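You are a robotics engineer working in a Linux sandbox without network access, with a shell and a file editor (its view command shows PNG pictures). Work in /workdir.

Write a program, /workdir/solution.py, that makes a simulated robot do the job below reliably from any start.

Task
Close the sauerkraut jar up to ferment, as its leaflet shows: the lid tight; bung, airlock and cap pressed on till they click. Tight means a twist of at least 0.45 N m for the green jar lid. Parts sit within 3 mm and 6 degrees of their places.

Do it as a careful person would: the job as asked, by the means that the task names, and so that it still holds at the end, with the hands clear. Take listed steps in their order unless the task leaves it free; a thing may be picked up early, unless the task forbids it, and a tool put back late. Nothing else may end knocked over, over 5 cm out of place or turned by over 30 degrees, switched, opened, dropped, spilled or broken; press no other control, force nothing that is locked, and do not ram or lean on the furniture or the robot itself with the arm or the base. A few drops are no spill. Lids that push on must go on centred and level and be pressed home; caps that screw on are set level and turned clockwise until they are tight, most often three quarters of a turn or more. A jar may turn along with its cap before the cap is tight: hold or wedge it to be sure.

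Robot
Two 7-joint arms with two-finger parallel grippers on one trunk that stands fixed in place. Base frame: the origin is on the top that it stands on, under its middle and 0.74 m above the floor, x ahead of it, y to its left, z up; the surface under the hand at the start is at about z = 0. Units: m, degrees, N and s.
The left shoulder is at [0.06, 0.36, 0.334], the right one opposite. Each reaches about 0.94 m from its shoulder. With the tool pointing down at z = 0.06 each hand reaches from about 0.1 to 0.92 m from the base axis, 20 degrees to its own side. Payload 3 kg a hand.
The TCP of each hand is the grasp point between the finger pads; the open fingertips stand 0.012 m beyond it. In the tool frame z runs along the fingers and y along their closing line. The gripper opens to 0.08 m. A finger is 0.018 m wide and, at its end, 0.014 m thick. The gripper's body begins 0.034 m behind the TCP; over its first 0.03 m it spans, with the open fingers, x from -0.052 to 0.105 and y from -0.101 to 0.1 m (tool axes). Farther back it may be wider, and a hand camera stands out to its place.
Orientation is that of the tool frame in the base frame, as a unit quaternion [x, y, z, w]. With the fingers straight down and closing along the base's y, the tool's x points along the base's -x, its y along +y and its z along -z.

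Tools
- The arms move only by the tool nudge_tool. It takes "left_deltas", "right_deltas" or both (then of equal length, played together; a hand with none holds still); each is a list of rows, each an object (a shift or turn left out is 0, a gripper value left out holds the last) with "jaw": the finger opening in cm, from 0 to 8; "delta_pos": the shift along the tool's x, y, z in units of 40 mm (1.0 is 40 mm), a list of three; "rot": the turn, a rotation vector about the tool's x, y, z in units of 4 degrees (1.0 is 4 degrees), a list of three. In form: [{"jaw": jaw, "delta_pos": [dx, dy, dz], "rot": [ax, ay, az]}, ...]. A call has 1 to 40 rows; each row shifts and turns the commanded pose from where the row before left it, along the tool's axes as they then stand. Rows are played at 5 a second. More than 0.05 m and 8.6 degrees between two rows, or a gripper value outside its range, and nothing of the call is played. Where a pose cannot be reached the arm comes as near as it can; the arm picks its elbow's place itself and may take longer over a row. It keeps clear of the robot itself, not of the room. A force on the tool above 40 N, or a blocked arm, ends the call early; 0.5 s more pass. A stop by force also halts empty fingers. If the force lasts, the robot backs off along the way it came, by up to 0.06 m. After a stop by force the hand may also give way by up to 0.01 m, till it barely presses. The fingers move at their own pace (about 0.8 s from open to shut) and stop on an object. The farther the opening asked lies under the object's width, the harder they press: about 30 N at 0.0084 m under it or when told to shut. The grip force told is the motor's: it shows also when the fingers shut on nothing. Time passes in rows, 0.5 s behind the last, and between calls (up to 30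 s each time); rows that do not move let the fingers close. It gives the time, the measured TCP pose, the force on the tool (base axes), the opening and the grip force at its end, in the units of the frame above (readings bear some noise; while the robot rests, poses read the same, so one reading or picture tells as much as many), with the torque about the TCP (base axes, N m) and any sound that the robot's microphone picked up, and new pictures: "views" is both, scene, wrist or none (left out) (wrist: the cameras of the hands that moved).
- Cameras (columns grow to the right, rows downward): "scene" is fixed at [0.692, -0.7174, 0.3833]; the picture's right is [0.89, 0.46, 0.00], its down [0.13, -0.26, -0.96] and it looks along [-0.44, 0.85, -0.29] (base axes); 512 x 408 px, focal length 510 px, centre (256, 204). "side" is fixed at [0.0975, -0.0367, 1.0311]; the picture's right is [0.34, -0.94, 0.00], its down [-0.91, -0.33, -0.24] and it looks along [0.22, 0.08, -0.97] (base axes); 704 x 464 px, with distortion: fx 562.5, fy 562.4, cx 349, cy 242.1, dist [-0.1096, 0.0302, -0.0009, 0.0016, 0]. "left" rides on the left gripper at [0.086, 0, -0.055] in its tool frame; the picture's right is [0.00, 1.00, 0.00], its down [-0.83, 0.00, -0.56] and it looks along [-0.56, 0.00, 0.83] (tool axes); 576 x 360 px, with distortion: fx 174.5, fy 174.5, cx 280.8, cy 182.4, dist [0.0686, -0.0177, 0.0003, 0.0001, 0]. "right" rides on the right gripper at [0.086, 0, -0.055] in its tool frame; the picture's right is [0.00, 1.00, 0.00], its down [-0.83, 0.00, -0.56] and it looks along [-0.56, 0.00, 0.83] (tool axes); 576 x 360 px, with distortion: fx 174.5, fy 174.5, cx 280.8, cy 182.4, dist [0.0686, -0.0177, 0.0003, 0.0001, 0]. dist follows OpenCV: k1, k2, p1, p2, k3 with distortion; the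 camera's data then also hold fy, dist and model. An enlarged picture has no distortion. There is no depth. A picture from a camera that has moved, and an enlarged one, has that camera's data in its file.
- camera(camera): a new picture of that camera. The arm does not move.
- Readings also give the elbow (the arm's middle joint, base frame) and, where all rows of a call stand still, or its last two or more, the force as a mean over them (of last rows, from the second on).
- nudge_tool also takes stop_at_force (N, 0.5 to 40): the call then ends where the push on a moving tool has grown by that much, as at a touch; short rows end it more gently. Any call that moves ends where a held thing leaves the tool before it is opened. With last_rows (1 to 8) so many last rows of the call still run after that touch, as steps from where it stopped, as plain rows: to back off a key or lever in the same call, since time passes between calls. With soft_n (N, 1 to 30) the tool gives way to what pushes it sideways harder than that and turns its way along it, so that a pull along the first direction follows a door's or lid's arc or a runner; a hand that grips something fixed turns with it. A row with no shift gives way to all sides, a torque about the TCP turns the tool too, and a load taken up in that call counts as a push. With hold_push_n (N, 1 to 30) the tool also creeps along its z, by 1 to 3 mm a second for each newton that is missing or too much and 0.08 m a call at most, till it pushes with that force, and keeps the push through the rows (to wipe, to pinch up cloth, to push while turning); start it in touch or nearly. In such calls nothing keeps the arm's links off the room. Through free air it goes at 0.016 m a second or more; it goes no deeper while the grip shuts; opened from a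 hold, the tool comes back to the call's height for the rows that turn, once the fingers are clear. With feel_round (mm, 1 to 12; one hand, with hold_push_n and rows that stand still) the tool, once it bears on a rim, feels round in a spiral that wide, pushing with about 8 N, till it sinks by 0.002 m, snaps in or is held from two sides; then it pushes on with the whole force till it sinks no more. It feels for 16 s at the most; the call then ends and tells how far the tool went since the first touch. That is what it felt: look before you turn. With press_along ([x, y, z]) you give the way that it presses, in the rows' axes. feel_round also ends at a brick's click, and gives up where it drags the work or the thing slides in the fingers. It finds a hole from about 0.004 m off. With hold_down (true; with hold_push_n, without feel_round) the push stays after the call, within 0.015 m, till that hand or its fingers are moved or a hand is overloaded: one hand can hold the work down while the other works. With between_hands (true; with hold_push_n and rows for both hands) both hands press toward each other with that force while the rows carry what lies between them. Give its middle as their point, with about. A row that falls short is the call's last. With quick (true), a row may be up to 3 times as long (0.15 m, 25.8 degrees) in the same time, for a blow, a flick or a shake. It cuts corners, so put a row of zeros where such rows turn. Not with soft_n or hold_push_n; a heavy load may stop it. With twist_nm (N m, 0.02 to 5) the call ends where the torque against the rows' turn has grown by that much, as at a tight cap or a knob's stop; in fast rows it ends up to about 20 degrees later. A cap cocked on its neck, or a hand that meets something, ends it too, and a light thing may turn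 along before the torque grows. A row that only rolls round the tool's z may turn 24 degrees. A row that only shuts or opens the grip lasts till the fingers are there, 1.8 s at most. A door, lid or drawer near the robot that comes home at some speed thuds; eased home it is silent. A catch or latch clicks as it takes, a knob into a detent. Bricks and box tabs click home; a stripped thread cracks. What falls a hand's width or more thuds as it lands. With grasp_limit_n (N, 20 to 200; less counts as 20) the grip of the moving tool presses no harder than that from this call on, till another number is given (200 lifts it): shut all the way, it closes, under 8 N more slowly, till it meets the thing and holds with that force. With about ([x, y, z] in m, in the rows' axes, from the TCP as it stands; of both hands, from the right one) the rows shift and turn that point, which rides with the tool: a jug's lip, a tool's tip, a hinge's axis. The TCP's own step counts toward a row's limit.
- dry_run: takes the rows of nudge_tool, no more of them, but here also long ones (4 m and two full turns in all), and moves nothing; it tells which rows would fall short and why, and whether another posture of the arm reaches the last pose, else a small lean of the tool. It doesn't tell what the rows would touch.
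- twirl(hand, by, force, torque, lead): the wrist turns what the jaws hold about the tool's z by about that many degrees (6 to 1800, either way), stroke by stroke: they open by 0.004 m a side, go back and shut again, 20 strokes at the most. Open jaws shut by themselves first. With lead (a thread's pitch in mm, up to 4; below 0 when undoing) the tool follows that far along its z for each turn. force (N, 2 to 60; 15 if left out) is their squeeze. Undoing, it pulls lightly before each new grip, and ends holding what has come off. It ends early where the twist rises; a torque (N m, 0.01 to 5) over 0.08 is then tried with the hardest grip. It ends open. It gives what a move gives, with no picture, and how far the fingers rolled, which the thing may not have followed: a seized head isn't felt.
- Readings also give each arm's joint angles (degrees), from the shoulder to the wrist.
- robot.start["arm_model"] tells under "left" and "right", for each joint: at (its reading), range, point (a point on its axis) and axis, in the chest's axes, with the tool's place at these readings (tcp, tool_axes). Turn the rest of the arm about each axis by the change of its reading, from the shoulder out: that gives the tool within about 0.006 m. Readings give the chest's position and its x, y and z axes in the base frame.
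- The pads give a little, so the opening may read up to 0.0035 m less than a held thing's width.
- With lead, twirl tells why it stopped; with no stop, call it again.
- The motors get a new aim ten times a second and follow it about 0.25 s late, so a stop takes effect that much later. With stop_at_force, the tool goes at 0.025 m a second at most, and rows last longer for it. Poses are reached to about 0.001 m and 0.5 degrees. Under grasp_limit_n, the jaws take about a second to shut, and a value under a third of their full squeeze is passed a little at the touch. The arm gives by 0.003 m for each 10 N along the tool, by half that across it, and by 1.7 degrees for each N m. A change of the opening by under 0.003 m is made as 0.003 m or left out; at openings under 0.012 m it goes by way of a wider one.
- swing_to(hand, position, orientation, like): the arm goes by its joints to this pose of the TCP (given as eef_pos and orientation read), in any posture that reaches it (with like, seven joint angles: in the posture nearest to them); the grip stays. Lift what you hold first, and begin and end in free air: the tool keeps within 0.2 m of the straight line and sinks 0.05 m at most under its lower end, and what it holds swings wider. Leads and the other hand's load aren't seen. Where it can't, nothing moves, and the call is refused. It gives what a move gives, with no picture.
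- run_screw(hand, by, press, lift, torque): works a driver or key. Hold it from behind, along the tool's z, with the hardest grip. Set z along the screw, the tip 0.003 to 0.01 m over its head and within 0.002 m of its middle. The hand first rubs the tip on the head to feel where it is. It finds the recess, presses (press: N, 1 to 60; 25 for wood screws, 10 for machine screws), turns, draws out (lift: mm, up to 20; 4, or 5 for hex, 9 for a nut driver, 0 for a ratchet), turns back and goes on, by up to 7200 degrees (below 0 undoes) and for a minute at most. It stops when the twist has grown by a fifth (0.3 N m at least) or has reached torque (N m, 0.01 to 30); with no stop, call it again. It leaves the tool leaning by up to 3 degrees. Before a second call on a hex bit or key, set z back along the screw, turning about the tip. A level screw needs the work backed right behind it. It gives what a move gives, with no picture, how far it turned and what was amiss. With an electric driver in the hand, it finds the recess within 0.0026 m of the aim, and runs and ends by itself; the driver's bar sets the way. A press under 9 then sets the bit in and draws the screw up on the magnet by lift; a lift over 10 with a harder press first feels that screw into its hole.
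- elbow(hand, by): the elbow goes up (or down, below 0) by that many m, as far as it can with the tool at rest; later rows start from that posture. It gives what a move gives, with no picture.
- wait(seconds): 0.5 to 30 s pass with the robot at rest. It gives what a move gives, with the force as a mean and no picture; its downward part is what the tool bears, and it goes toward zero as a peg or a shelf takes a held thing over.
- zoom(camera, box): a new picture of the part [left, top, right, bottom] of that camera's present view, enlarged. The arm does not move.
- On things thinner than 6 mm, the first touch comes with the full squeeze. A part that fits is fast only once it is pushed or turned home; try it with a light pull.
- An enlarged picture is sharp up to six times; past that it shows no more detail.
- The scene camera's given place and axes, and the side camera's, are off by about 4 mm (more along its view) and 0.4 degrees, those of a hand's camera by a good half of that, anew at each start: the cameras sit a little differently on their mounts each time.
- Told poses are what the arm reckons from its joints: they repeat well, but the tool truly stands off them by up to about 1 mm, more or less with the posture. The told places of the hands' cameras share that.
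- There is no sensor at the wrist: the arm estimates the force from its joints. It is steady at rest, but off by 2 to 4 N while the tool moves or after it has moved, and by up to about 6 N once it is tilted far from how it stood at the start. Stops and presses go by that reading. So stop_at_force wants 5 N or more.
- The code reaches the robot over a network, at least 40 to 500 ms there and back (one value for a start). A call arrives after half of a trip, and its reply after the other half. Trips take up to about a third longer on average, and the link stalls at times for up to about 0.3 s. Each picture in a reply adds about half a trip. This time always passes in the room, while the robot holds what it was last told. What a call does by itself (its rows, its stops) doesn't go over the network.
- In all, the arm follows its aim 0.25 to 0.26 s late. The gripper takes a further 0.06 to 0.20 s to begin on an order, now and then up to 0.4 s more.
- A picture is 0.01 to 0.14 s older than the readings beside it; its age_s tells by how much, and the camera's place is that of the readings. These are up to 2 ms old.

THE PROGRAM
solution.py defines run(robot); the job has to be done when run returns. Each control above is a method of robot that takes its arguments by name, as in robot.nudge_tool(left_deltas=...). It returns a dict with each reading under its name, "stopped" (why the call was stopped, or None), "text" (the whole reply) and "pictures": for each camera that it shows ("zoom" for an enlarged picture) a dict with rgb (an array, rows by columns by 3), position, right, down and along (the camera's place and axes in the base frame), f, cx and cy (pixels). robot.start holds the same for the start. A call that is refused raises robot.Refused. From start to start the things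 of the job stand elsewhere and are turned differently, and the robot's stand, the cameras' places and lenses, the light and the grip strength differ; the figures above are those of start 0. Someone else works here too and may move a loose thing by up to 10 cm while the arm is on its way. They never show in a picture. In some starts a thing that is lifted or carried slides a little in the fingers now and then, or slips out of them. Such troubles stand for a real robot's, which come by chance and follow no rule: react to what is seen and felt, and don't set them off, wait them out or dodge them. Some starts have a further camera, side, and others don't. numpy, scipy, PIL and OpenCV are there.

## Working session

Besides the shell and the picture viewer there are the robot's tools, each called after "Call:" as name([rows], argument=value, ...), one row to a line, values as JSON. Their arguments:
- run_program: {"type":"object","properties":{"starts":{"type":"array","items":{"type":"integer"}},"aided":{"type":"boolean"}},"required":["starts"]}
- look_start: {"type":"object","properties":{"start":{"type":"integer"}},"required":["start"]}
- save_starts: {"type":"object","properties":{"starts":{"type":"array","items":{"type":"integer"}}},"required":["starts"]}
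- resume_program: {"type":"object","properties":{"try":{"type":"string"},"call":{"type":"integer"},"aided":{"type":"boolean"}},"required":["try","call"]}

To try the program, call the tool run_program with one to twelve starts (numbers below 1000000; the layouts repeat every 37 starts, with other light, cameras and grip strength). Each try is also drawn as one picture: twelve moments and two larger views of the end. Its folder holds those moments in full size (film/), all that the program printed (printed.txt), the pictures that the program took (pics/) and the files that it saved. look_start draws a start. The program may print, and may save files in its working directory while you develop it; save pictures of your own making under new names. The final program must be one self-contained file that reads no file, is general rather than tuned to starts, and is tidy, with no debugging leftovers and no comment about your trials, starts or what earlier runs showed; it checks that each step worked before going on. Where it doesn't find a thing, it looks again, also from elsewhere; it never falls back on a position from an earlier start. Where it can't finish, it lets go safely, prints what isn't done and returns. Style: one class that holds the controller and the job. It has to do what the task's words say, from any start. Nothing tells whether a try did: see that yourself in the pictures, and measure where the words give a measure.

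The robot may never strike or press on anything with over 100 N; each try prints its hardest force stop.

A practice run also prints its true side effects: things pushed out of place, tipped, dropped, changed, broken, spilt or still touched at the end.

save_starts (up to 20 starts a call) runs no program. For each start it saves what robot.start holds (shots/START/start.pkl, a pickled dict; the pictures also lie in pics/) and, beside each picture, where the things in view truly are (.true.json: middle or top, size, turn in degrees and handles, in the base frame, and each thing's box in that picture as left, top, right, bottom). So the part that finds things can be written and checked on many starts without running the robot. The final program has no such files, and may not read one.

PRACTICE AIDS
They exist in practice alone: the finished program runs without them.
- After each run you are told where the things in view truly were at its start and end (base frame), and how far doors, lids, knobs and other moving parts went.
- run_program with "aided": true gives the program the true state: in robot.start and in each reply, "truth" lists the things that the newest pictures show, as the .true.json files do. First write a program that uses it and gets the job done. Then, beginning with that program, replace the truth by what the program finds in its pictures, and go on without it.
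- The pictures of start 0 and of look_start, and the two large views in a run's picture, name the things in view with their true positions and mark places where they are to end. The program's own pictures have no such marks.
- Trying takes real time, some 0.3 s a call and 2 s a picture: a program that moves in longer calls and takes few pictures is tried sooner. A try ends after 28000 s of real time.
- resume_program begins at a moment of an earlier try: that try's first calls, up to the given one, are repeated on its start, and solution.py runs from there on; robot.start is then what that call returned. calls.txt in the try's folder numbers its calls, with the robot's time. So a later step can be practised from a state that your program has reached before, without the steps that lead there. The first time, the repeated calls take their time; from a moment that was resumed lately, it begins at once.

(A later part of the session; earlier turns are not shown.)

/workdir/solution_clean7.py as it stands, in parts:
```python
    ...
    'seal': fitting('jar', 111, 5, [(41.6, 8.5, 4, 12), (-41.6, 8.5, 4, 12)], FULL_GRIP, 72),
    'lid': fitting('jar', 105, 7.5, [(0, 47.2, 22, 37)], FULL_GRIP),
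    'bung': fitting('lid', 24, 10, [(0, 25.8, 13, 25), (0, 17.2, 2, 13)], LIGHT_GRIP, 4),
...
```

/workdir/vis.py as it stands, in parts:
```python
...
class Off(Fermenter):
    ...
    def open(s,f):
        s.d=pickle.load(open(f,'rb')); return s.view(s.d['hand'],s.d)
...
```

Call:
resume_program(try="155_start257", call=151, aided=true)

```text
start 257: the program ran to its end; ended at 513 s after 249 calls; force stops 0; side effects: none; picture: runs/156_start257/film.png
truly, at the start (base frame, m): sauerkraut jar middle [0.39, -0.031, 0.059], turned -88.0 degrees; cabbage guard middle [0.274, 0.363, 0.027], turned 16.0 degrees; stoneware weight middle [0.238, 0.203, 0.024], turned 122.0 degrees; jar seal middle [0.469, 0.321, 0.013], turned 138.0 degrees; airlock bell middle [0.378, -0.256, 0.027], turned -96.0 degrees; green jar lid middle [0.397, 0.171, 0.028], turned -95.0 degrees; rubber bung middle [0.268, -0.126, 0.013], turned -20.0 degrees; airlock body middle [0.341, -0.181, 0.027], turned 174.0 degrees; airlock cap middle [0.283, -0.233, 0.012], turned -175.0 degrees; fermenting jar leaflet middle [0.631, -0.012, 0.133], turned -89.0 degrees; airlock board middle [0.381, -0.205, 0.017], turned -102.0 degrees
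truly, at the end (base frame, m): sauerkraut jar middle [0.362, -0.045, 0.059], turned -88.0 degrees; cabbage guard middle [0.359, -0.055, 0.097], turned 32.0 degrees; stoneware weight middle [0.359, -0.055, 0.098], turned 177.0 degrees; jar seal middle [0.362, -0.045, 0.117], turned 102.0 degrees; airlock bell middle [0.378, -0.256, 0.027], turned -96.0 degrees; green jar lid middle [0.362, -0.045, 0.131], turned -88.0 degrees; rubber bung middle [0.268, -0.126, 0.013], turned -20.0 degrees; airlock body middle [0.341, -0.181, 0.027], turned 174.0 degrees; airlock cap middle [0.283, -0.233, 0.012], turned -175.0 degrees; airlock board middle [0.381, -0.205, 0.017], turned -102.0 degrees; fermenting jar leaflet middle [0.631, -0.012, 0.133], turned -89.0 degrees; jar parts board middle [0.343, 0.236, 0.005], turned -95.0 degrees
```

```bash
cd /workdir; cp solution_clean7.py solution.py; grep -E '\* R|let go|!!|TROUBLE|take lid|Trouble|nudge' runs/156_start257/log.txt | cut -c1-230
```

```text
[154 210] take lid left tcp [ 0.   0.  35.4] tilt 0 open 0.0592 [ 78.7   0.1 -49.3 158.6   0.4  21.5 -68. ]
[157 215] v1 take lid OK sup 0.86 fill 0.61 at [397.2 171.   27.9] tilt 0.2 err [ 0.2 -0.  -0.1] 0 0.1s
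[171 235] * let go [ 0.1 10.6  0.4]
[179 241] * R 11 [390. -31.] [0. 0.] [1. 0.] -> [390. -31.] [0. 0.] [1. 0.] [0.1 7.8 0.2]
[186 255] take lid right tcp [-0.   0.  35.4] tilt 0 open 0.0592 [ 36.7  -4.3   8.3 142.3   1.   41.7 -86. ]
[189 259] v7 take lid OK sup 0.88 fill 0.76 at [389.7 -30.9 131.1] tilt 0.3 err [-0.3  0.1  0.1] 0 0.1s
[202 277] * let go [ 1.  10.2  0. ]
[210 284] * R 10 [387. -33.] [1. 0.] [2. 0.] -> [388. -33.] [0. 0.] [1. 0.] [0.2 6.7 0.4]
[213 287] take lid right tcp [ 0.  -0.  35.4] tilt 0 open 0.0592 [ 40.7  -4.8   4.3 143.    0.7  41.5 -80. ]
[216 291] v13 take lid OK sup 0.87 fill 0.78 at [387.2 -33.1 131. ] tilt 0.4 err [-0.8 -0.1 -0. ] 0 0.1s
[221 299] !! MOVED jar [0.388, -0.033, 0.059] 0 -> [0.385, -0.037, 0.059] 0
[221 299] !! MOVED guard [0.388, -0.033, 0.097] 0 -> [0.385, -0.037, 0.097] 0
[221 299] !! MOVED weight [0.389, -0.033, 0.098] 0 -> [0.386, -0.037, 0.098] 0
[229 310] * let go [ 1.3 11.2  0.4]
[237 317] * R 12 [385. -37.] [0. 0.] [1. 0.] -> [385. -37.] [0. 0.] [1. 0.] [0.2 6.2 0.3]
[240 321] take lid right tcp [-0.  -0.  35.4] tilt 0 open 0.0592 [ 43.6  -5.6   1.2 143.9   0.2  41.4 -62. ]
[243 326] v19 take lid OK sup 0.86 fill 0.77 at [384.3 -37.7 130.7] tilt 0.3 err [-0.7 -0.7 -0.3] 0 0.1s
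[248 334] !! GUARD [5. 2.]
[256 345] * let go [ 0.7 10.9  0.1]
[264 351] * R 11 [382. -38.] [5. 2.] [6. 1.] -> [382. -38.] [5. 2.] [6. 1.] [0.8 7.5 0.6]
[267 354] take lid right tcp [-0.  -0.  35.4] tilt 0 open 0.0592 [ 34.1  -6.   11.  144.3   1.7  41.4 -44. ]
[270 359] v25 take lid OK sup 0.87 fill 0.71 at [382.  -38.4 130.8] tilt 0.2 err [ 0.  -0.4 -0.2] 0 0.1s
[275 367] !! MOVED weight [0.387, -0.037, 0.098] 0 -> [0.383, -0.039, 0.098] 0
[275 367] !! GUARD [ 3. -1.]
[283 378] * let go [ 0.3 11.2  0.2]
[291 383] * R 10 [380. -37.] [ 3. -1.] [ 3. -2.] -> [380. -37.] [ 3. -1.] [ 3. -2.] [0.8 8.7 0.7]
[294 387] take lid right tcp [-0.  -0.  35.4] tilt 0 open 0.0592 [ 36.1  -6.1   9.3 144.4   1.5  41.5 -32. ]
[297 391] v31 take lid OK sup 0.89 fill 0.65 at [379.3 -36.7 130.9] tilt 0.2 err [-0.7  0.3 -0.1] 0 0.1s
[302 399] !! MOVED jar [0.38, -0.037, 0.059] 0 -> [0.376, -0.038, 0.059] 0
[310 409] * let go [ 0.6 11.4  0.2]
[318 415] * R 11 [376. -38.] [ 3. -1.] [ 4. -1.] -> [376. -38.] [ 3. -1.] [ 4. -1.] [0.1 7.1 0.3]
[321 418] take lid right tcp [-0.  -0.  35.4] tilt 0 open 0.0592 [ 50.   -6.5  -4.5 145.   -0.8  41.2 -44. ]
[324 423] v37 take lid OK sup 0.88 fill 0.68 at [375.5 -37.8 130.8] tilt 0.2 err [-0.5  0.2 -0.2] 0 0.1s
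[329 431] !! MOVED jar [0.376, -0.038, 0.059] 0 -> [0.368, -0.041, 0.059] 0
[329 431] !! MOVED guard [0.379, -0.039, 0.097] 0 -> [0.374, -0.044, 0.097] 0
[329 431] !! MOVED weight [0.38, -0.039, 0.098] 0 -> [0.375, -0.044, 0.098] 0
[329 431] !! GUARD [ 6. -3.]
[337 442] * let go [0.4 9.3 0.3]
[345 448] * R 9 [368. -41.] [ 6. -3.] [ 7. -3.] -> [368. -41.] [ 6. -3.] [ 7. -3.] [0.3 6.7 0.2]
[348 451] take lid right tcp [ 0.   0.  35.4] tilt 0 open 0.0592 [ 33.8  -8.1  12.4 146.6   2.7  41.1 -38. ]
[351 456] v43 take lid OK sup 0.86 fill 0.69 at [367.6 -41.3 130.9] tilt 0.2 err [-0.4 -0.3 -0.1] 0 0.1s
[364 474] * let go [0.6 7.7 0.5]
[372 480] * R 8.3 [366. -42.] [ 6. -3.] [ 7. -3.] -> [367. -42.] [ 5. -3.] [ 6. -3.] [0.2 6.6 0.2]
[375 483] take lid right tcp [-0.  -0.  35.4] tilt 0 open 0.0592 [ 34.5  -8.4  11.7 146.9   2.5  41.  -56. ]
[378 488] v49 take lid OK sup 0.87 fill 0.78 at [366.1 -42.5 130.9] tilt 0.3 err [-0.9 -0.5 -0.1] 0 0.1s
[383 496] !! MOVED jar [0.366, -0.042, 0.059] 0 -> [0.362, -0.045, 0.059] 0
[383 496] !! MOVED guard [0.372, -0.045, 0.097] 0 -> [0.359, -0.055, 0.097] 0
[383 496] !! MOVED weight [0.373, -0.045, 0.098] 0 -> [0.359, -0.055, 0.098] 0
[383 496] !! GUARD [ -3. -10.]
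[391 506] * let go [0.4 7.8 0.1]
[399 512] * R 8.3 [362. -45.] [ -3. -10.] [ -3. -10.] -> [362. -45.] [ -3. -10.] [ -3. -10.] [0.3 6.1 0.3]
```

```bash
cd /workdir && cat > t47.py <<'E'
import sys,re,glob,numpy as np
N=0
for d in sorted(glob.glob('runs/*_start*/log.txt'),key=lambda f:-int(f.split('/')[1].split('_')[0])):
    n=int(d.split('/')[1].split('_')[0])
    if n<90 or n==156: continue
    t=open(d).read()
    if '=== add guard' not in t: continue
    N+=1; o=[]
    now=[(m.group(4),np.array(m.group(1).split(),float)[:2],np.array(m.group(2).split(),float)[:2]) for m in re.finditer(r'now guard \[([^\]]*)\] t\d+ weight \[([^\]]*)\] t\d+( (\w+))?',t)]
    for a,b in zip(now,now[1:]):
        if max(np.abs(b[1]-a[1]).max(),np.abs(b[2]-a[2]).max())>1.5: o.append((b[0],a[1].tolist(),b[1].tolist(),b[2].tolist()))
    tr=re.findall(r'TROUBLE Trouble\((.*?)\)',t)
    if o or any('lid' in x or 'seal' in x for x in tr): print(d[5:-8],o,tr)
print(N)
E
python t47.py
```

```text
155_start257 [('lid', [0.0, 0.0], [0.0, -2.0], [-1.0, -3.0])] []
106_start47 [] ["'the lid has slipped out of the fingers'"]
103_start12 [] ["'the fingers met something on their way to the seal'"]
102_start12 [('lid', [0.0, -1.0], [1.0, -1.0], [1.0, -1.0])] []
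101_start1 [] ["'the lid has slipped out of the fingers'", "'the jar is not where it was'"]
101_start169 [] ["'the lid is not where it was'", "'the body has slipped out of the fingers'", "'the body finds no seat'", "'the body finds no seat'", "'the body finds no seat'"]
094_start42 [('lid', [1.0, -1.0], [1.0, -3.0], [1.0, -3.0])] ["'the fingers did not close on the bung'"]
094_start129 [('lid', [0.0, 1.0], [1.0, 1.0], [2.0, 1.0])] []
58
```

```bash
cd /workdir && sed -i "s/'lid': fitting('jar', 105, 7.5,/'lid': fitting('jar', 105, 8.5,/" src/c_shapes.py && ./mk.sh && cp solution.py solution_clean7.py && diff solution_clean6.py solution_clean7.py; awk 'length>100' solution.py; tail -3 solution.py
```

```text
331c331
<     'lid': fitting('jar', 105, 7.5, [(0, 47.2, 22, 37)], FULL_GRIP),
---
>     'lid': fitting('jar', 105, 8.5, [(0, 47.2, 22, 37)], FULL_GRIP),
396a397,402
> def values_at(image, pixels):
>     """An image's values at the nearest pixels."""
>     pixels = np.clip(pixels, 0, np.array(image.shape[1::-1]) - 1).astype(int)
>     return image[pixels[..., 1], pixels[..., 0]]
> 
> 
461a468,475
> def rim_scores(view, shape, poses):
>     """For each pose, from -1 to 1: whether the picture's edges run along a thing's upper rim."""
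>     rim = ring(shape.radius, shape.height + BOARD / 2)[:, 0]
>     pixels, _, _, doubled = edge_normals(view, carry(poses, rim).reshape(-1, 3),
>                                          np.tile(unit(np.cross(Z, rim)), (len(poses), 1)))
>     return (values_at(view.lines, pixels) * doubled).reshape(len(poses), -1).sum(1) / len(rim)
> 
> 
875a890
>         view.lines = view.field * (view.free / (np.linalg.norm(view.field, axis=-1) + 1))[..., None]
903c918,920
<         """Upright poses around a point at which the picture shows a thing's colour and size."""
---
>         """Upright poses around a point at which the picture shows a thing's colour and size.
> 
>         The thin seal shows little of its colour, which is near the wood's, so its rim counts."""
908,913c925,930
<         like, scores = likeness(view, self.wood[view.hand], shape.colour), 0
<         corner = np.array(like.shape[::-1]) - 1
<         for points, sign in ((shape.within, 1), (shape.around, -1)):
<             pixels = np.clip(project(view, carry(poses, points))[0], 0, corner)
<             values = np.where(view.free > 0, like, -0.6)[tuple(pixels.astype(int).T[::-1])]
<             scores = scores + sign * values.mean(0) / 2
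---
>         like = np.where(view.free > 0, likeness(view, self.wood[view.hand], shape.colour), -0.6)
>         within, around = (values_at(like, project(view, carry(poses, points))[0]).mean(1)
>                           for points in (shape.within, shape.around))
>         scores = (within - around) / 2
>         if name == 'seal':
>             scores += 0.4 * rim_scores(view, shape, poses)
936,937c953
<         lines = view.field / (np.linalg.norm(view.field, axis=-1, keepdims=True) + 1)
<         clues = shrink(np.dstack([like, lines * view.free[..., None]]))
---
>         clues = shrink(np.dstack([like, view.lines]))
940c956
<             marks = np.dstack([silhouette(view, shape, guess) / area, np.zeros_like(lines)])
---
>             marks = np.dstack([silhouette(view, shape, guess) / area, np.zeros_like(view.lines)])

def run(robot):
    Fermenter(robot).run()
```

Call:
run_program(starts=[265,266,267,268,269,270,271,272,273,274,275,276])

```text
start 265: the program ran to its end; ended at 596 s after 462 calls; force stops 0; side effects: none; picture: runs/157_start265/film.png
truly, at the start (base frame, m): sauerkraut jar middle [0.322, -0.008, 0.059], turned 58.0 degrees; cabbage guard middle [0.257, 0.306, 0.027], turned 109.0 degrees; stoneware weight middle [0.234, 0.183, 0.021], turned -58.0 degrees; jar seal middle [0.39, 0.362, 0.013], turned 12.0 degrees; airlock bell middle [0.378, -0.117, 0.027], turned 147.0 degrees; green jar lid middle [0.43, 0.165, 0.028], turned -90.0 degrees; rubber bung middle [0.44, -0.137, 0.022], turned 28.0 degrees; airlock body middle [0.392, -0.23, 0.027], turned -12.0 degrees; airlock cap middle [0.307, -0.234, 0.015], turned 28.0 degrees; fermenting jar leaflet middle [0.623, 0.014, 0.133], turned -87.0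 degrees; jar parts board middle [0.37, 0.225, 0.005], turned -90.0 degrees; airlock board middle [0.384, -0.193, 0.017], turned -80.0 degrees
truly, at the end (base frame, m): sauerkraut jar middle [0.322, -0.008, 0.059], turned 57.0 degrees; cabbage guard middle [0.322, -0.008, 0.097], turned 120.0 degrees; stoneware weight middle [0.322, -0.009, 0.098], turned -15.0 degrees; jar seal middle [0.323, -0.009, 0.117], turned -52.0 degrees; airlock bell middle [0.322, -0.008, 0.182], turned 158.0 degrees; green jar lid middle [0.322, -0.008, 0.123], turned 73.0 degrees; rubber bung middle [0.322, -0.008, 0.141], turned 60.0 degrees; airlock body middle [0.322, -0.008, 0.172], turned -54.0 degrees; airlock cap middle [0.322, -0.008, 0.207], turned 16.0 degrees

start 266: the program ran to its end; ended at 677 s after 494 calls; force stops 0; side effects: none; picture: runs/157_start266/film.png
truly, at the start (base frame, m): sauerkraut jar middle [0.341, 0.004, 0.059], turned 24.0 degrees; cabbage guard middle [0.26, 0.408, 0.023], turned -10.0 degrees; stoneware weight middle [0.256, 0.263, 0.024], turned 89.0 degrees; jar seal middle [0.433, 0.356, 0.012], turned 123.0 degrees; airlock bell middle [0.397, -0.148, 0.027], turned -90.0 degrees; green jar lid middle [0.363, 0.181, 0.028], turned -98.0 degrees; rubber bung middle [0.332, -0.125, 0.022], turned 76.0 degrees; airlock body middle [0.494, -0.169, 0.018], turned 3.0 degrees; airlock cap middle [0.3, -0.274, 0.014], turned -119.0 degrees; fermenting jar leaflet middle [0.618, -0.071, 0.133], turned -96.0 degrees; airlock board middle [0.355, -0.19, 0.017], turned -90.0 degrees; jar parts board middle [0.312, 0.248, 0.005], turned -98.0 degrees
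truly, at the end (base frame, m): sauerkraut jar middle [0.341, 0.004, 0.059], turned 23.0 degrees; cabbage guard middle [0.34, 0.004, 0.097], turned -53.0 degrees; stoneware weight middle [0.34, 0.005, 0.098], turned 105.0 degrees; jar seal middle [0.341, 0.005, 0.117], turned 68.0 degrees; airlock bell middle [0.34, 0.006, 0.182], turned -52.0 degrees; green jar lid middle [0.341, 0.004, 0.123], turned 60.0 degrees; rubber bung middle [0.341, 0.004, 0.141], turned 104.0 degrees; airlock body middle [0.341, 0.004, 0.172], turned -96.0 degrees; airlock cap middle [0.341, 0.004, 0.207], turned 97.0 degrees

start 267: the program ran to its end; ended at 851 s after 521 calls; force stops 0; side effects: none; picture: runs/157_start267/film.png
truly, at the start (base frame, m): sauerkraut jar middle [0.271, -0.009, 0.059], turned -172.0 degrees; cabbage guard middle [0.288, 0.361, 0.025], turned -172.0 degrees; stoneware weight middle [0.202, 0.169, 0.024], turned -3.0 degrees; jar seal middle [0.463, 0.275, 0.012], turned 90.0 degrees; airlock bell middle [0.217, -0.089, 0.01], turned 25.0 degrees; green jar lid middle [0.327, 0.155, 0.028], turned 157.0 degrees; rubber bung middle [0.373, -0.278, 0.012], turned -166.0 degrees; airlock body middle [0.367, -0.19, 0.027], turned -179.0 degrees; airlock cap middle [0.385, -0.108, 0.012], turned 99.0 degrees; fermenting jar leaflet middle [0.565, -0.001, 0.133], turned -88.0 degrees; airlock board middle [0.299, -0.185, 0.017], turned -87.0 degrees; jar parts board middle [0.32, 0.225, 0.005], turned -90.0 degrees
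truly, at the end (base frame, m): sauerkraut jar middle [0.271, -0.01, 0.059], turned -174.0 degrees; cabbage guard middle [0.27, -0.01, 0.097], turned -117.0 degrees; stoneware weight middle [0.27, -0.011, 0.098], turned 31.0 degrees; jar seal middle [0.271, -0.01, 0.117], turned 73.0 degrees; airlock bell middle [0.272, -0.009, 0.182], turned -54.0 degrees; green jar lid middle [0.271, -0.01, 0.123], turned -33.0 degrees; rubber bung middle [0.271, -0.01, 0.141], turned 144.0 degrees; airlock body middle [0.271, -0.01, 0.172], turned -51.0 degrees; airlock cap middle [0.271, -0.01, 0.207], turned 151.0 degrees

start 268: the program ran to its end; ended at 696 s after 517 calls; force stops 0; side effects: none; picture: runs/157_start268/film.png
truly, at the start (base frame, m): sauerkraut jar middle [0.373, 0.171, 0.059], turned 179.0 degrees; cabbage guard middle [0.232, 0.513, 0.025], turned -94.0 degrees; stoneware weight middle [0.272, 0.346, 0.024], turned -118.0 degrees; jar seal middle [0.396, 0.5, 0.015], turned -95.0 degrees; airlock bell middle [0.441, 0.061, 0.01], turned -24.0 degrees; green jar lid middle [0.424, 0.326, 0.028], turned -89.0 degrees; rubber bung middle [0.278, 0.052, 0.013], turned -126.0 degrees; airlock body middle [0.381, -0.182, 0.018], turned -102.0 degrees; airlock cap middle [0.28, -0.093, 0.016], turned 9.0 degrees; fermenting jar leaflet middle [0.612, 0.06, 0.133], turned -92.0 degrees; jar parts board middle [0.364, 0.385, 0.005], turned -89.0 degrees; airlock board middle [0.355, -0.04, 0.017], turned -90.0 degrees
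truly, at the end (base frame, m): sauerkraut jar middle [0.374, 0.171, 0.059], turned 178.0 degrees; cabbage guard middle [0.374, 0.171, 0.097], turned -5.0 degrees; stoneware weight middle [0.374, 0.172, 0.098], turned -130.0 degrees; jar seal middle [0.374, 0.171, 0.117], turned -127.0 degrees; airlock bell middle [0.373, 0.172, 0.182], turned -99.0 degrees; green jar lid middle [0.374, 0.171, 0.123], turned 73.0 degrees; rubber bung middle [0.374, 0.17, 0.141], turned -113.0 degrees; airlock body middle [0.374, 0.17, 0.172], turned 137.0 degrees; airlock cap middle [0.374, 0.17, 0.207], turned 39.0 degrees

start 269: the program ran to its end; ended at 711 s after 501 calls; force stops 0; side effects: none; picture: runs/157_start269/film.png
truly, at the start (base frame, m): sauerkraut jar middle [0.302, -0.108, 0.059], turned 122.0 degrees; cabbage guard middle [0.274, 0.188, 0.027], turned -91.0 degrees; stoneware weight middle [0.296, 0.304, 0.015], turned 160.0 degrees; jar seal middle [0.462, 0.195, 0.015], turned 179.0 degrees; airlock bell middle [0.43, -0.249, 0.027], turned -164.0 degrees; green jar lid middle [0.335, 0.061, 0.028], turned -117.0 degrees; rubber bung middle [0.348, -0.221, 0.022], turned -123.0 degrees; airlock body middle [0.373, -0.368, 0.026], turned -130.0 degrees; airlock cap middle [0.297, -0.313, 0.016], turned 88.0 degrees; fermenting jar leaflet middle [0.59, -0.167, 0.133], turned -93.0 degrees; airlock board middle [0.355, -0.29, 0.017], turned -90.0 degrees
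truly, at the end (base frame, m): sauerkraut jar middle [0.302, -0.108, 0.059], turned 121.0 degrees; cabbage guard middle [0.302, -0.108, 0.097], turned 92.0 degrees; stoneware weight middle [0.302, -0.108, 0.098], turned -176.0 degrees; jar seal middle [0.302, -0.109, 0.117], turned 131.0 degrees; airlock bell middle [0.302, -0.107, 0.182], turned -135.0 degrees; green jar lid middle [0.302, -0.108, 0.123], turned 50.0 degrees; rubber bung middle [0.302, -0.108, 0.141], turned -122.0 degrees; airlock body middle [0.302, -0.108, 0.172], turned 109.0 degrees; airlock cap middle [0.302, -0.108, 0.207], turned 78.0 degrees

start 270: the program ran to its end; ended at 776 s after 482 calls; force stops 0; side effects: none; picture: runs/157_start270/film.png
truly, at the start (base frame, m): sauerkraut jar middle [0.339, -0.033, 0.059], turned 88.0 degrees; cabbage guard middle [0.314, 0.269, 0.027], turned 113.0 degrees; stoneware weight middle [0.182, 0.184, 0.021], turned -32.0 degrees; jar seal middle [0.43, 0.302, 0.013], turned -8.0 degrees; airlock bell middle [0.345, -0.23, 0.027], turned 98.0 degrees; green jar lid middle [0.389, 0.136, 0.028], turned -84.0 degrees; rubber bung middle [0.212, -0.22, 0.022], turned 178.0 degrees; airlock body middle [0.25, -0.074, 0.018], turned -62.0 degrees; airlock cap middle [0.25, -0.284, 0.016], turned -97.0 degrees; fermenting jar leaflet middle [0.59, -0.058, 0.133], turned -89.0 degrees; airlock board middle [0.274, -0.249, 0.017], turned -94.0 degrees
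truly, at the end (base frame, m): sauerkraut jar middle [0.339, -0.033, 0.059], turned 86.0 degrees; cabbage guard middle [0.34, -0.033, 0.097], turned 106.0 degrees; stoneware weight middle [0.341, -0.033, 0.098], turned 8.0 degrees; jar seal middle [0.339, -0.033, 0.117], turned -49.0 degrees; airlock bell middle [0.34, -0.033, 0.182], turned 113.0 degrees; green jar lid middle [0.339, -0.033, 0.123], turned 91.0 degrees; rubber bung middle [0.339, -0.033, 0.141], turned 148.0 degrees; airlock body middle [0.339, -0.033, 0.172], turned 168.0 degrees; airlock cap middle [0.34, -0.033, 0.207], turned -131.0 degrees

start 271: the program ran to its end; ended at 736 s after 485 calls; force stops 0; side effects: none; picture: runs/157_start271/film.png
truly, at the start (base frame, m): sauerkraut jar middle [0.339, 0.093, 0.059], turned -172.0 degrees; cabbage guard middle [0.258, 0.445, 0.027], turned -177.0 degrees; stoneware weight middle [0.223, 0.28, 0.02], turned 54.0 degrees; jar seal middle [0.467, 0.471, 0.012], turned -43.0 degrees; airlock bell middle [0.421, -0.194, 0.018], turned 72.0 degrees; green jar lid middle [0.417, 0.321, 0.028], turned -180.0 degrees; rubber bung middle [0.33, -0.011, 0.022], turned 26.0 degrees; airlock body middle [0.399, -0.091, 0.027], turned -77.0 degrees; airlock cap middle [0.271, -0.02, 0.012], turned -178.0 degrees; fermenting jar leaflet middle [0.627, 0.033, 0.133], turned -92.0 degrees; jar parts board middle [0.366, 0.325, 0.005], turned -91.0 degrees; airlock board middle [0.355, -0.09, 0.017], turned -90.0 degrees
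truly, at the end (base frame, m): sauerkraut jar middle [0.339, 0.093, 0.059], turned -176.0 degrees; cabbage guard middle [0.339, 0.094, 0.097], turned 142.0 degrees; stoneware weight middle [0.339, 0.093, 0.098], turned 50.0 degrees; jar seal middle [0.34, 0.093, 0.117], turned -158.0 degrees; airlock bell middle [0.339, 0.093, 0.182], turned 131.0 degrees; green jar lid middle [0.339, 0.093, 0.123], turned -63.0 degrees; rubber bung middle [0.339, 0.093, 0.141], turned 11.0 degrees; airlock body middle [0.339, 0.093, 0.172], turned -17.0 degrees; airlock cap middle [0.339, 0.093, 0.207], turned 109.0 degrees

start 272: the program ran to its end; ended at 599 s after 476 calls; force stops 0; side effects: none; picture: runs/157_start272/film.png
truly, at the start (base frame, m): sauerkraut jar middle [0.324, 0.007, 0.059], turned -73.0 degrees; cabbage guard middle [0.254, 0.306, 0.027], turned 98.0 degrees; stoneware weight middle [0.245, 0.188, 0.024], turned -90.0 degrees; jar seal middle [0.419, 0.308, 0.015], turned -158.0 degrees; airlock bell middle [0.396, -0.284, 0.018], turned -19.0 degrees; green jar lid middle [0.351, 0.164, 0.028], turned 170.0 degrees; rubber bung middle [0.262, -0.125, 0.011], turned 47.0 degrees; airlock body middle [0.485, -0.084, 0.018], turned -127.0 degrees; airlock cap middle [0.291, -0.184, 0.016], turned -137.0 degrees; fermenting jar leaflet middle [0.613, 0.012, 0.133], turned -86.0 degrees; airlock board middle [0.355, -0.19, 0.017], turned -90.0 degrees; jar parts board middle [0.335, 0.233, 0.005], turned -93.0 degrees
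truly, at the end (base frame, m): sauerkraut jar middle [0.325, 0.007, 0.059], turned -74.0 degrees; cabbage guard middle [0.325, 0.006, 0.097], turned 54.0 degrees; stoneware weight middle [0.324, 0.007, 0.098], turned -50.0 degrees; jar seal middle [0.325, 0.006, 0.117], turned -163.0 degrees; airlock bell middle [0.325, 0.006, 0.182], turned -4.0 degrees; green jar lid middle [0.325, 0.007, 0.123], turned -31.0 degrees; rubber bung middle [0.325, 0.006, 0.142], turned 5.0 degrees; airlock body middle [0.325, 0.006, 0.172], turned 116.0 degrees; airlock cap middle [0.325, 0.006, 0.207], turned -23.0 degrees

start 273: the program ran to its end; ended at 700 s after 462 calls; force stops 0; side effects: none; picture: runs/157_start273/film.png
truly, at the start (base frame, m): sauerkraut jar middle [0.332, 0.091, 0.059], turned 108.0 degrees; cabbage guard middle [0.232, 0.474, 0.024], turned 176.0 degrees; stoneware weight middle [0.263, 0.308, 0.024], turned 93.0 degrees; jar seal middle [0.456, 0.42, 0.012], turned -29.0 degrees; airlock bell middle [0.227, 0.004, 0.018], turned -52.0 degrees; green jar lid middle [0.373, 0.262, 0.028], turned -93.0 degrees; rubber bung middle [0.268, -0.063, 0.022], turned 6.0 degrees; airlock body middle [0.42, -0.281, 0.018], turned 101.0 degrees; airlock cap middle [0.345, -0.055, 0.016], turned 70.0 degrees; fermenting jar leaflet middle [0.58, 0.117, 0.133], turned -88.0 degrees; jar parts board middle [0.316, 0.325, 0.005], turned -93.0 degrees; airlock board middle [0.305, -0.09, 0.017], turned -90.0 degrees
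truly, at the end (base frame, m): sauerkraut jar middle [0.331, 0.091, 0.059], turned 105.0 degrees; cabbage guard middle [0.331, 0.091, 0.097], turned -102.0 degrees; stoneware weight middle [0.332, 0.09, 0.098], turned 45.0 degrees; jar seal middle [0.331, 0.092, 0.117], turned -92.0 degrees; airlock bell middle [0.331, 0.092, 0.182], turned -62.0 degrees; green jar lid middle [0.331, 0.091, 0.123], turned 61.0 degrees; rubber bung middle [0.331, 0.091, 0.142], turned 20.0 degrees; airlock body middle [0.331, 0.091, 0.172], turned -49.0 degrees; airlock cap middle [0.331, 0.091, 0.207], turned 118.0 degrees

start 274: the program ran to its end; ended at 710 s after 470 calls; force stops 0; side effects: none; picture: runs/157_start274/film.png
truly, at the start (base frame, m): sauerkraut jar middle [0.347, 0.014, 0.059], turned 92.0 degrees; cabbage guard middle [0.255, 0.278, 0.027], turned 151.0 degrees; stoneware weight middle [0.305, 0.163, 0.024], turned -90.0 degrees; jar seal middle [0.46, 0.302, 0.015], turned 85.0 degrees; airlock bell middle [0.306, -0.098, 0.018], turned -109.0 degrees; green jar lid middle [0.43, 0.165, 0.028], turned -90.0 degrees; rubber bung middle [0.375, -0.195, 0.022], turned 24.0 degrees; airlock body middle [0.427, -0.078, 0.018], turned -151.0 degrees; airlock cap middle [0.291, -0.218, 0.016], turned -12.0 degrees; fermenting jar leaflet middle [0.625, 0.052, 0.133], turned -90.0 degrees; airlock board middle [0.363, -0.213, 0.017], turned -77.0 degrees; jar parts board middle [0.37, 0.225, 0.005], turned -90.0 degrees
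truly, at the end (base frame, m): sauerkraut jar middle [0.347, 0.013, 0.059], turned 90.0 degrees; cabbage guard middle [0.347, 0.013, 0.097], turned 179.0 degrees; stoneware weight middle [0.347, 0.012, 0.098], turned -137.0 degrees; jar seal middle [0.348, 0.013, 0.117], turned 17.0 degrees; airlock bell middle [0.348, 0.014, 0.182], turned -120.0 degrees; green jar lid middle [0.347, 0.013, 0.123], turned 86.0 degrees; rubber bung middle [0.347, 0.013, 0.141], turned 45.0 degrees; airlock body middle [0.347, 0.013, 0.172], turned -167.0 degrees; airlock cap middle [0.347, 0.013, 0.207], turned 126.0 degrees

start 275: the program ran to its end; ended at 625 s after 470 calls; force stops 0; side effects: none; picture: runs/157_start275/film.png
truly, at the start (base frame, m): sauerkraut jar middle [0.321, 0.018, 0.059], turned 174.0 degrees; cabbage guard middle [0.214, 0.278, 0.027], turned -13.0 degrees; stoneware weight middle [0.22, 0.167, 0.024], turned -132.0 degrees; jar seal middle [0.422, 0.354, 0.013], turned 77.0 degrees; airlock bell middle [0.397, -0.157, 0.018], turned -135.0 degrees; green jar lid middle [0.379, 0.193, 0.028], turned 49.0 degrees; rubber bung middle [0.321, -0.185, 0.022], turned 60.0 degrees; airlock body middle [0.357, -0.373, 0.018], turned 94.0 degrees; airlock cap middle [0.297, -0.116, 0.014], turned -32.0 degrees; fermenting jar leaflet middle [0.583, 0.021, 0.133], turned -91.0 degrees; jar parts board middle [0.326, 0.233, 0.005], turned -84.0 degrees; airlock board middle [0.294, -0.202, 0.017], turned -83.0 degrees
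truly, at the end (base frame, m): sauerkraut jar middle [0.321, 0.018, 0.059], turned 169.0 degrees; cabbage guard middle [0.32, 0.019, 0.097], turned -34.0 degrees; stoneware weight middle [0.321, 0.02, 0.098], turned 43.0 degrees; jar seal middle [0.321, 0.018, 0.117], turned 29.0 degrees; airlock bell middle [0.32, 0.018, 0.182], turned -148.0 degrees; green jar lid middle [0.321, 0.018, 0.123], turned -173.0 degrees; rubber bung middle [0.321, 0.018, 0.142], turned 76.0 degrees; airlock body middle [0.321, 0.018, 0.172], turned -81.0 degrees; airlock cap middle [0.321, 0.018, 0.207], turned -18.0 degrees

start 276: the program ran to its end; ended at 859 s after 486 calls; force stops 0; side effects: none; picture: runs/157_start276/film.png
truly, at the start (base frame, m): sauerkraut jar middle [0.326, 0.082, 0.059], turned 95.0 degrees; cabbage guard middle [0.236, 0.407, 0.025], turned 42.0 degrees; stoneware weight middle [0.278, 0.29, 0.024], turned -28.0 degrees; jar seal middle [0.424, 0.457, 0.015], turned 117.0 degrees; airlock bell middle [0.286, -0.019, 0.027], turned -48.0 degrees; green jar lid middle [0.426, 0.289, 0.028], turned -93.0 degrees; rubber bung middle [0.262, -0.083, 0.013], turned -98.0 degrees; airlock body middle [0.354, -0.055, 0.027], turned 40.0 degrees; airlock cap middle [0.323, -0.161, 0.016], turned 12.0 degrees; fermenting jar leaflet middle [0.628, 0.211, 0.133], turned -90.0 degrees; jar parts board middle [0.369, 0.352, 0.005], turned -93.0 degrees; airlock board middle [0.355, -0.09, 0.017], turned -90.0 degrees
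truly, at the end (base frame, m): sauerkraut jar middle [0.326, 0.082, 0.059], turned 93.0 degrees; cabbage guard middle [0.326, 0.082, 0.097], turned 79.0 degrees; stoneware weight middle [0.327, 0.082, 0.098], turned -29.0 degrees; jar seal middle [0.327, 0.082, 0.117], turned 89.0 degrees; airlock bell middle [0.327, 0.082, 0.182], turned -17.0 degrees; green jar lid middle [0.326, 0.082, 0.123], turned 48.0 degrees; rubber bung middle [0.326, 0.082, 0.141], turned -138.0 degrees; airlock body middle [0.326, 0.082, 0.172], turned -34.0 degrees; airlock cap middle [0.326, 0.082, 0.207], turned 82.0 degrees
```

```bash
cd /workdir; cmp solution.py solution_clean7.py && cmp solution.py runs/157_start276/solution.py && echo same; wc -c runs/157_*/printed.txt
```

```text
same
0 runs/157_start265/printed.txt
0 runs/157_start266/printed.txt
0 runs/157_start267/printed.txt
0 runs/157_start268/printed.txt
0 runs/157_start269/printed.txt
0 runs/157_start270/printed.txt
0 runs/157_start271/printed.txt
0 runs/157_start272/printed.txt
0 runs/157_start273/printed.txt
0 runs/157_start274/printed.txt
0 runs/157_start275/printed.txt
0 runs/157_start276/printed.txt
0 total
```

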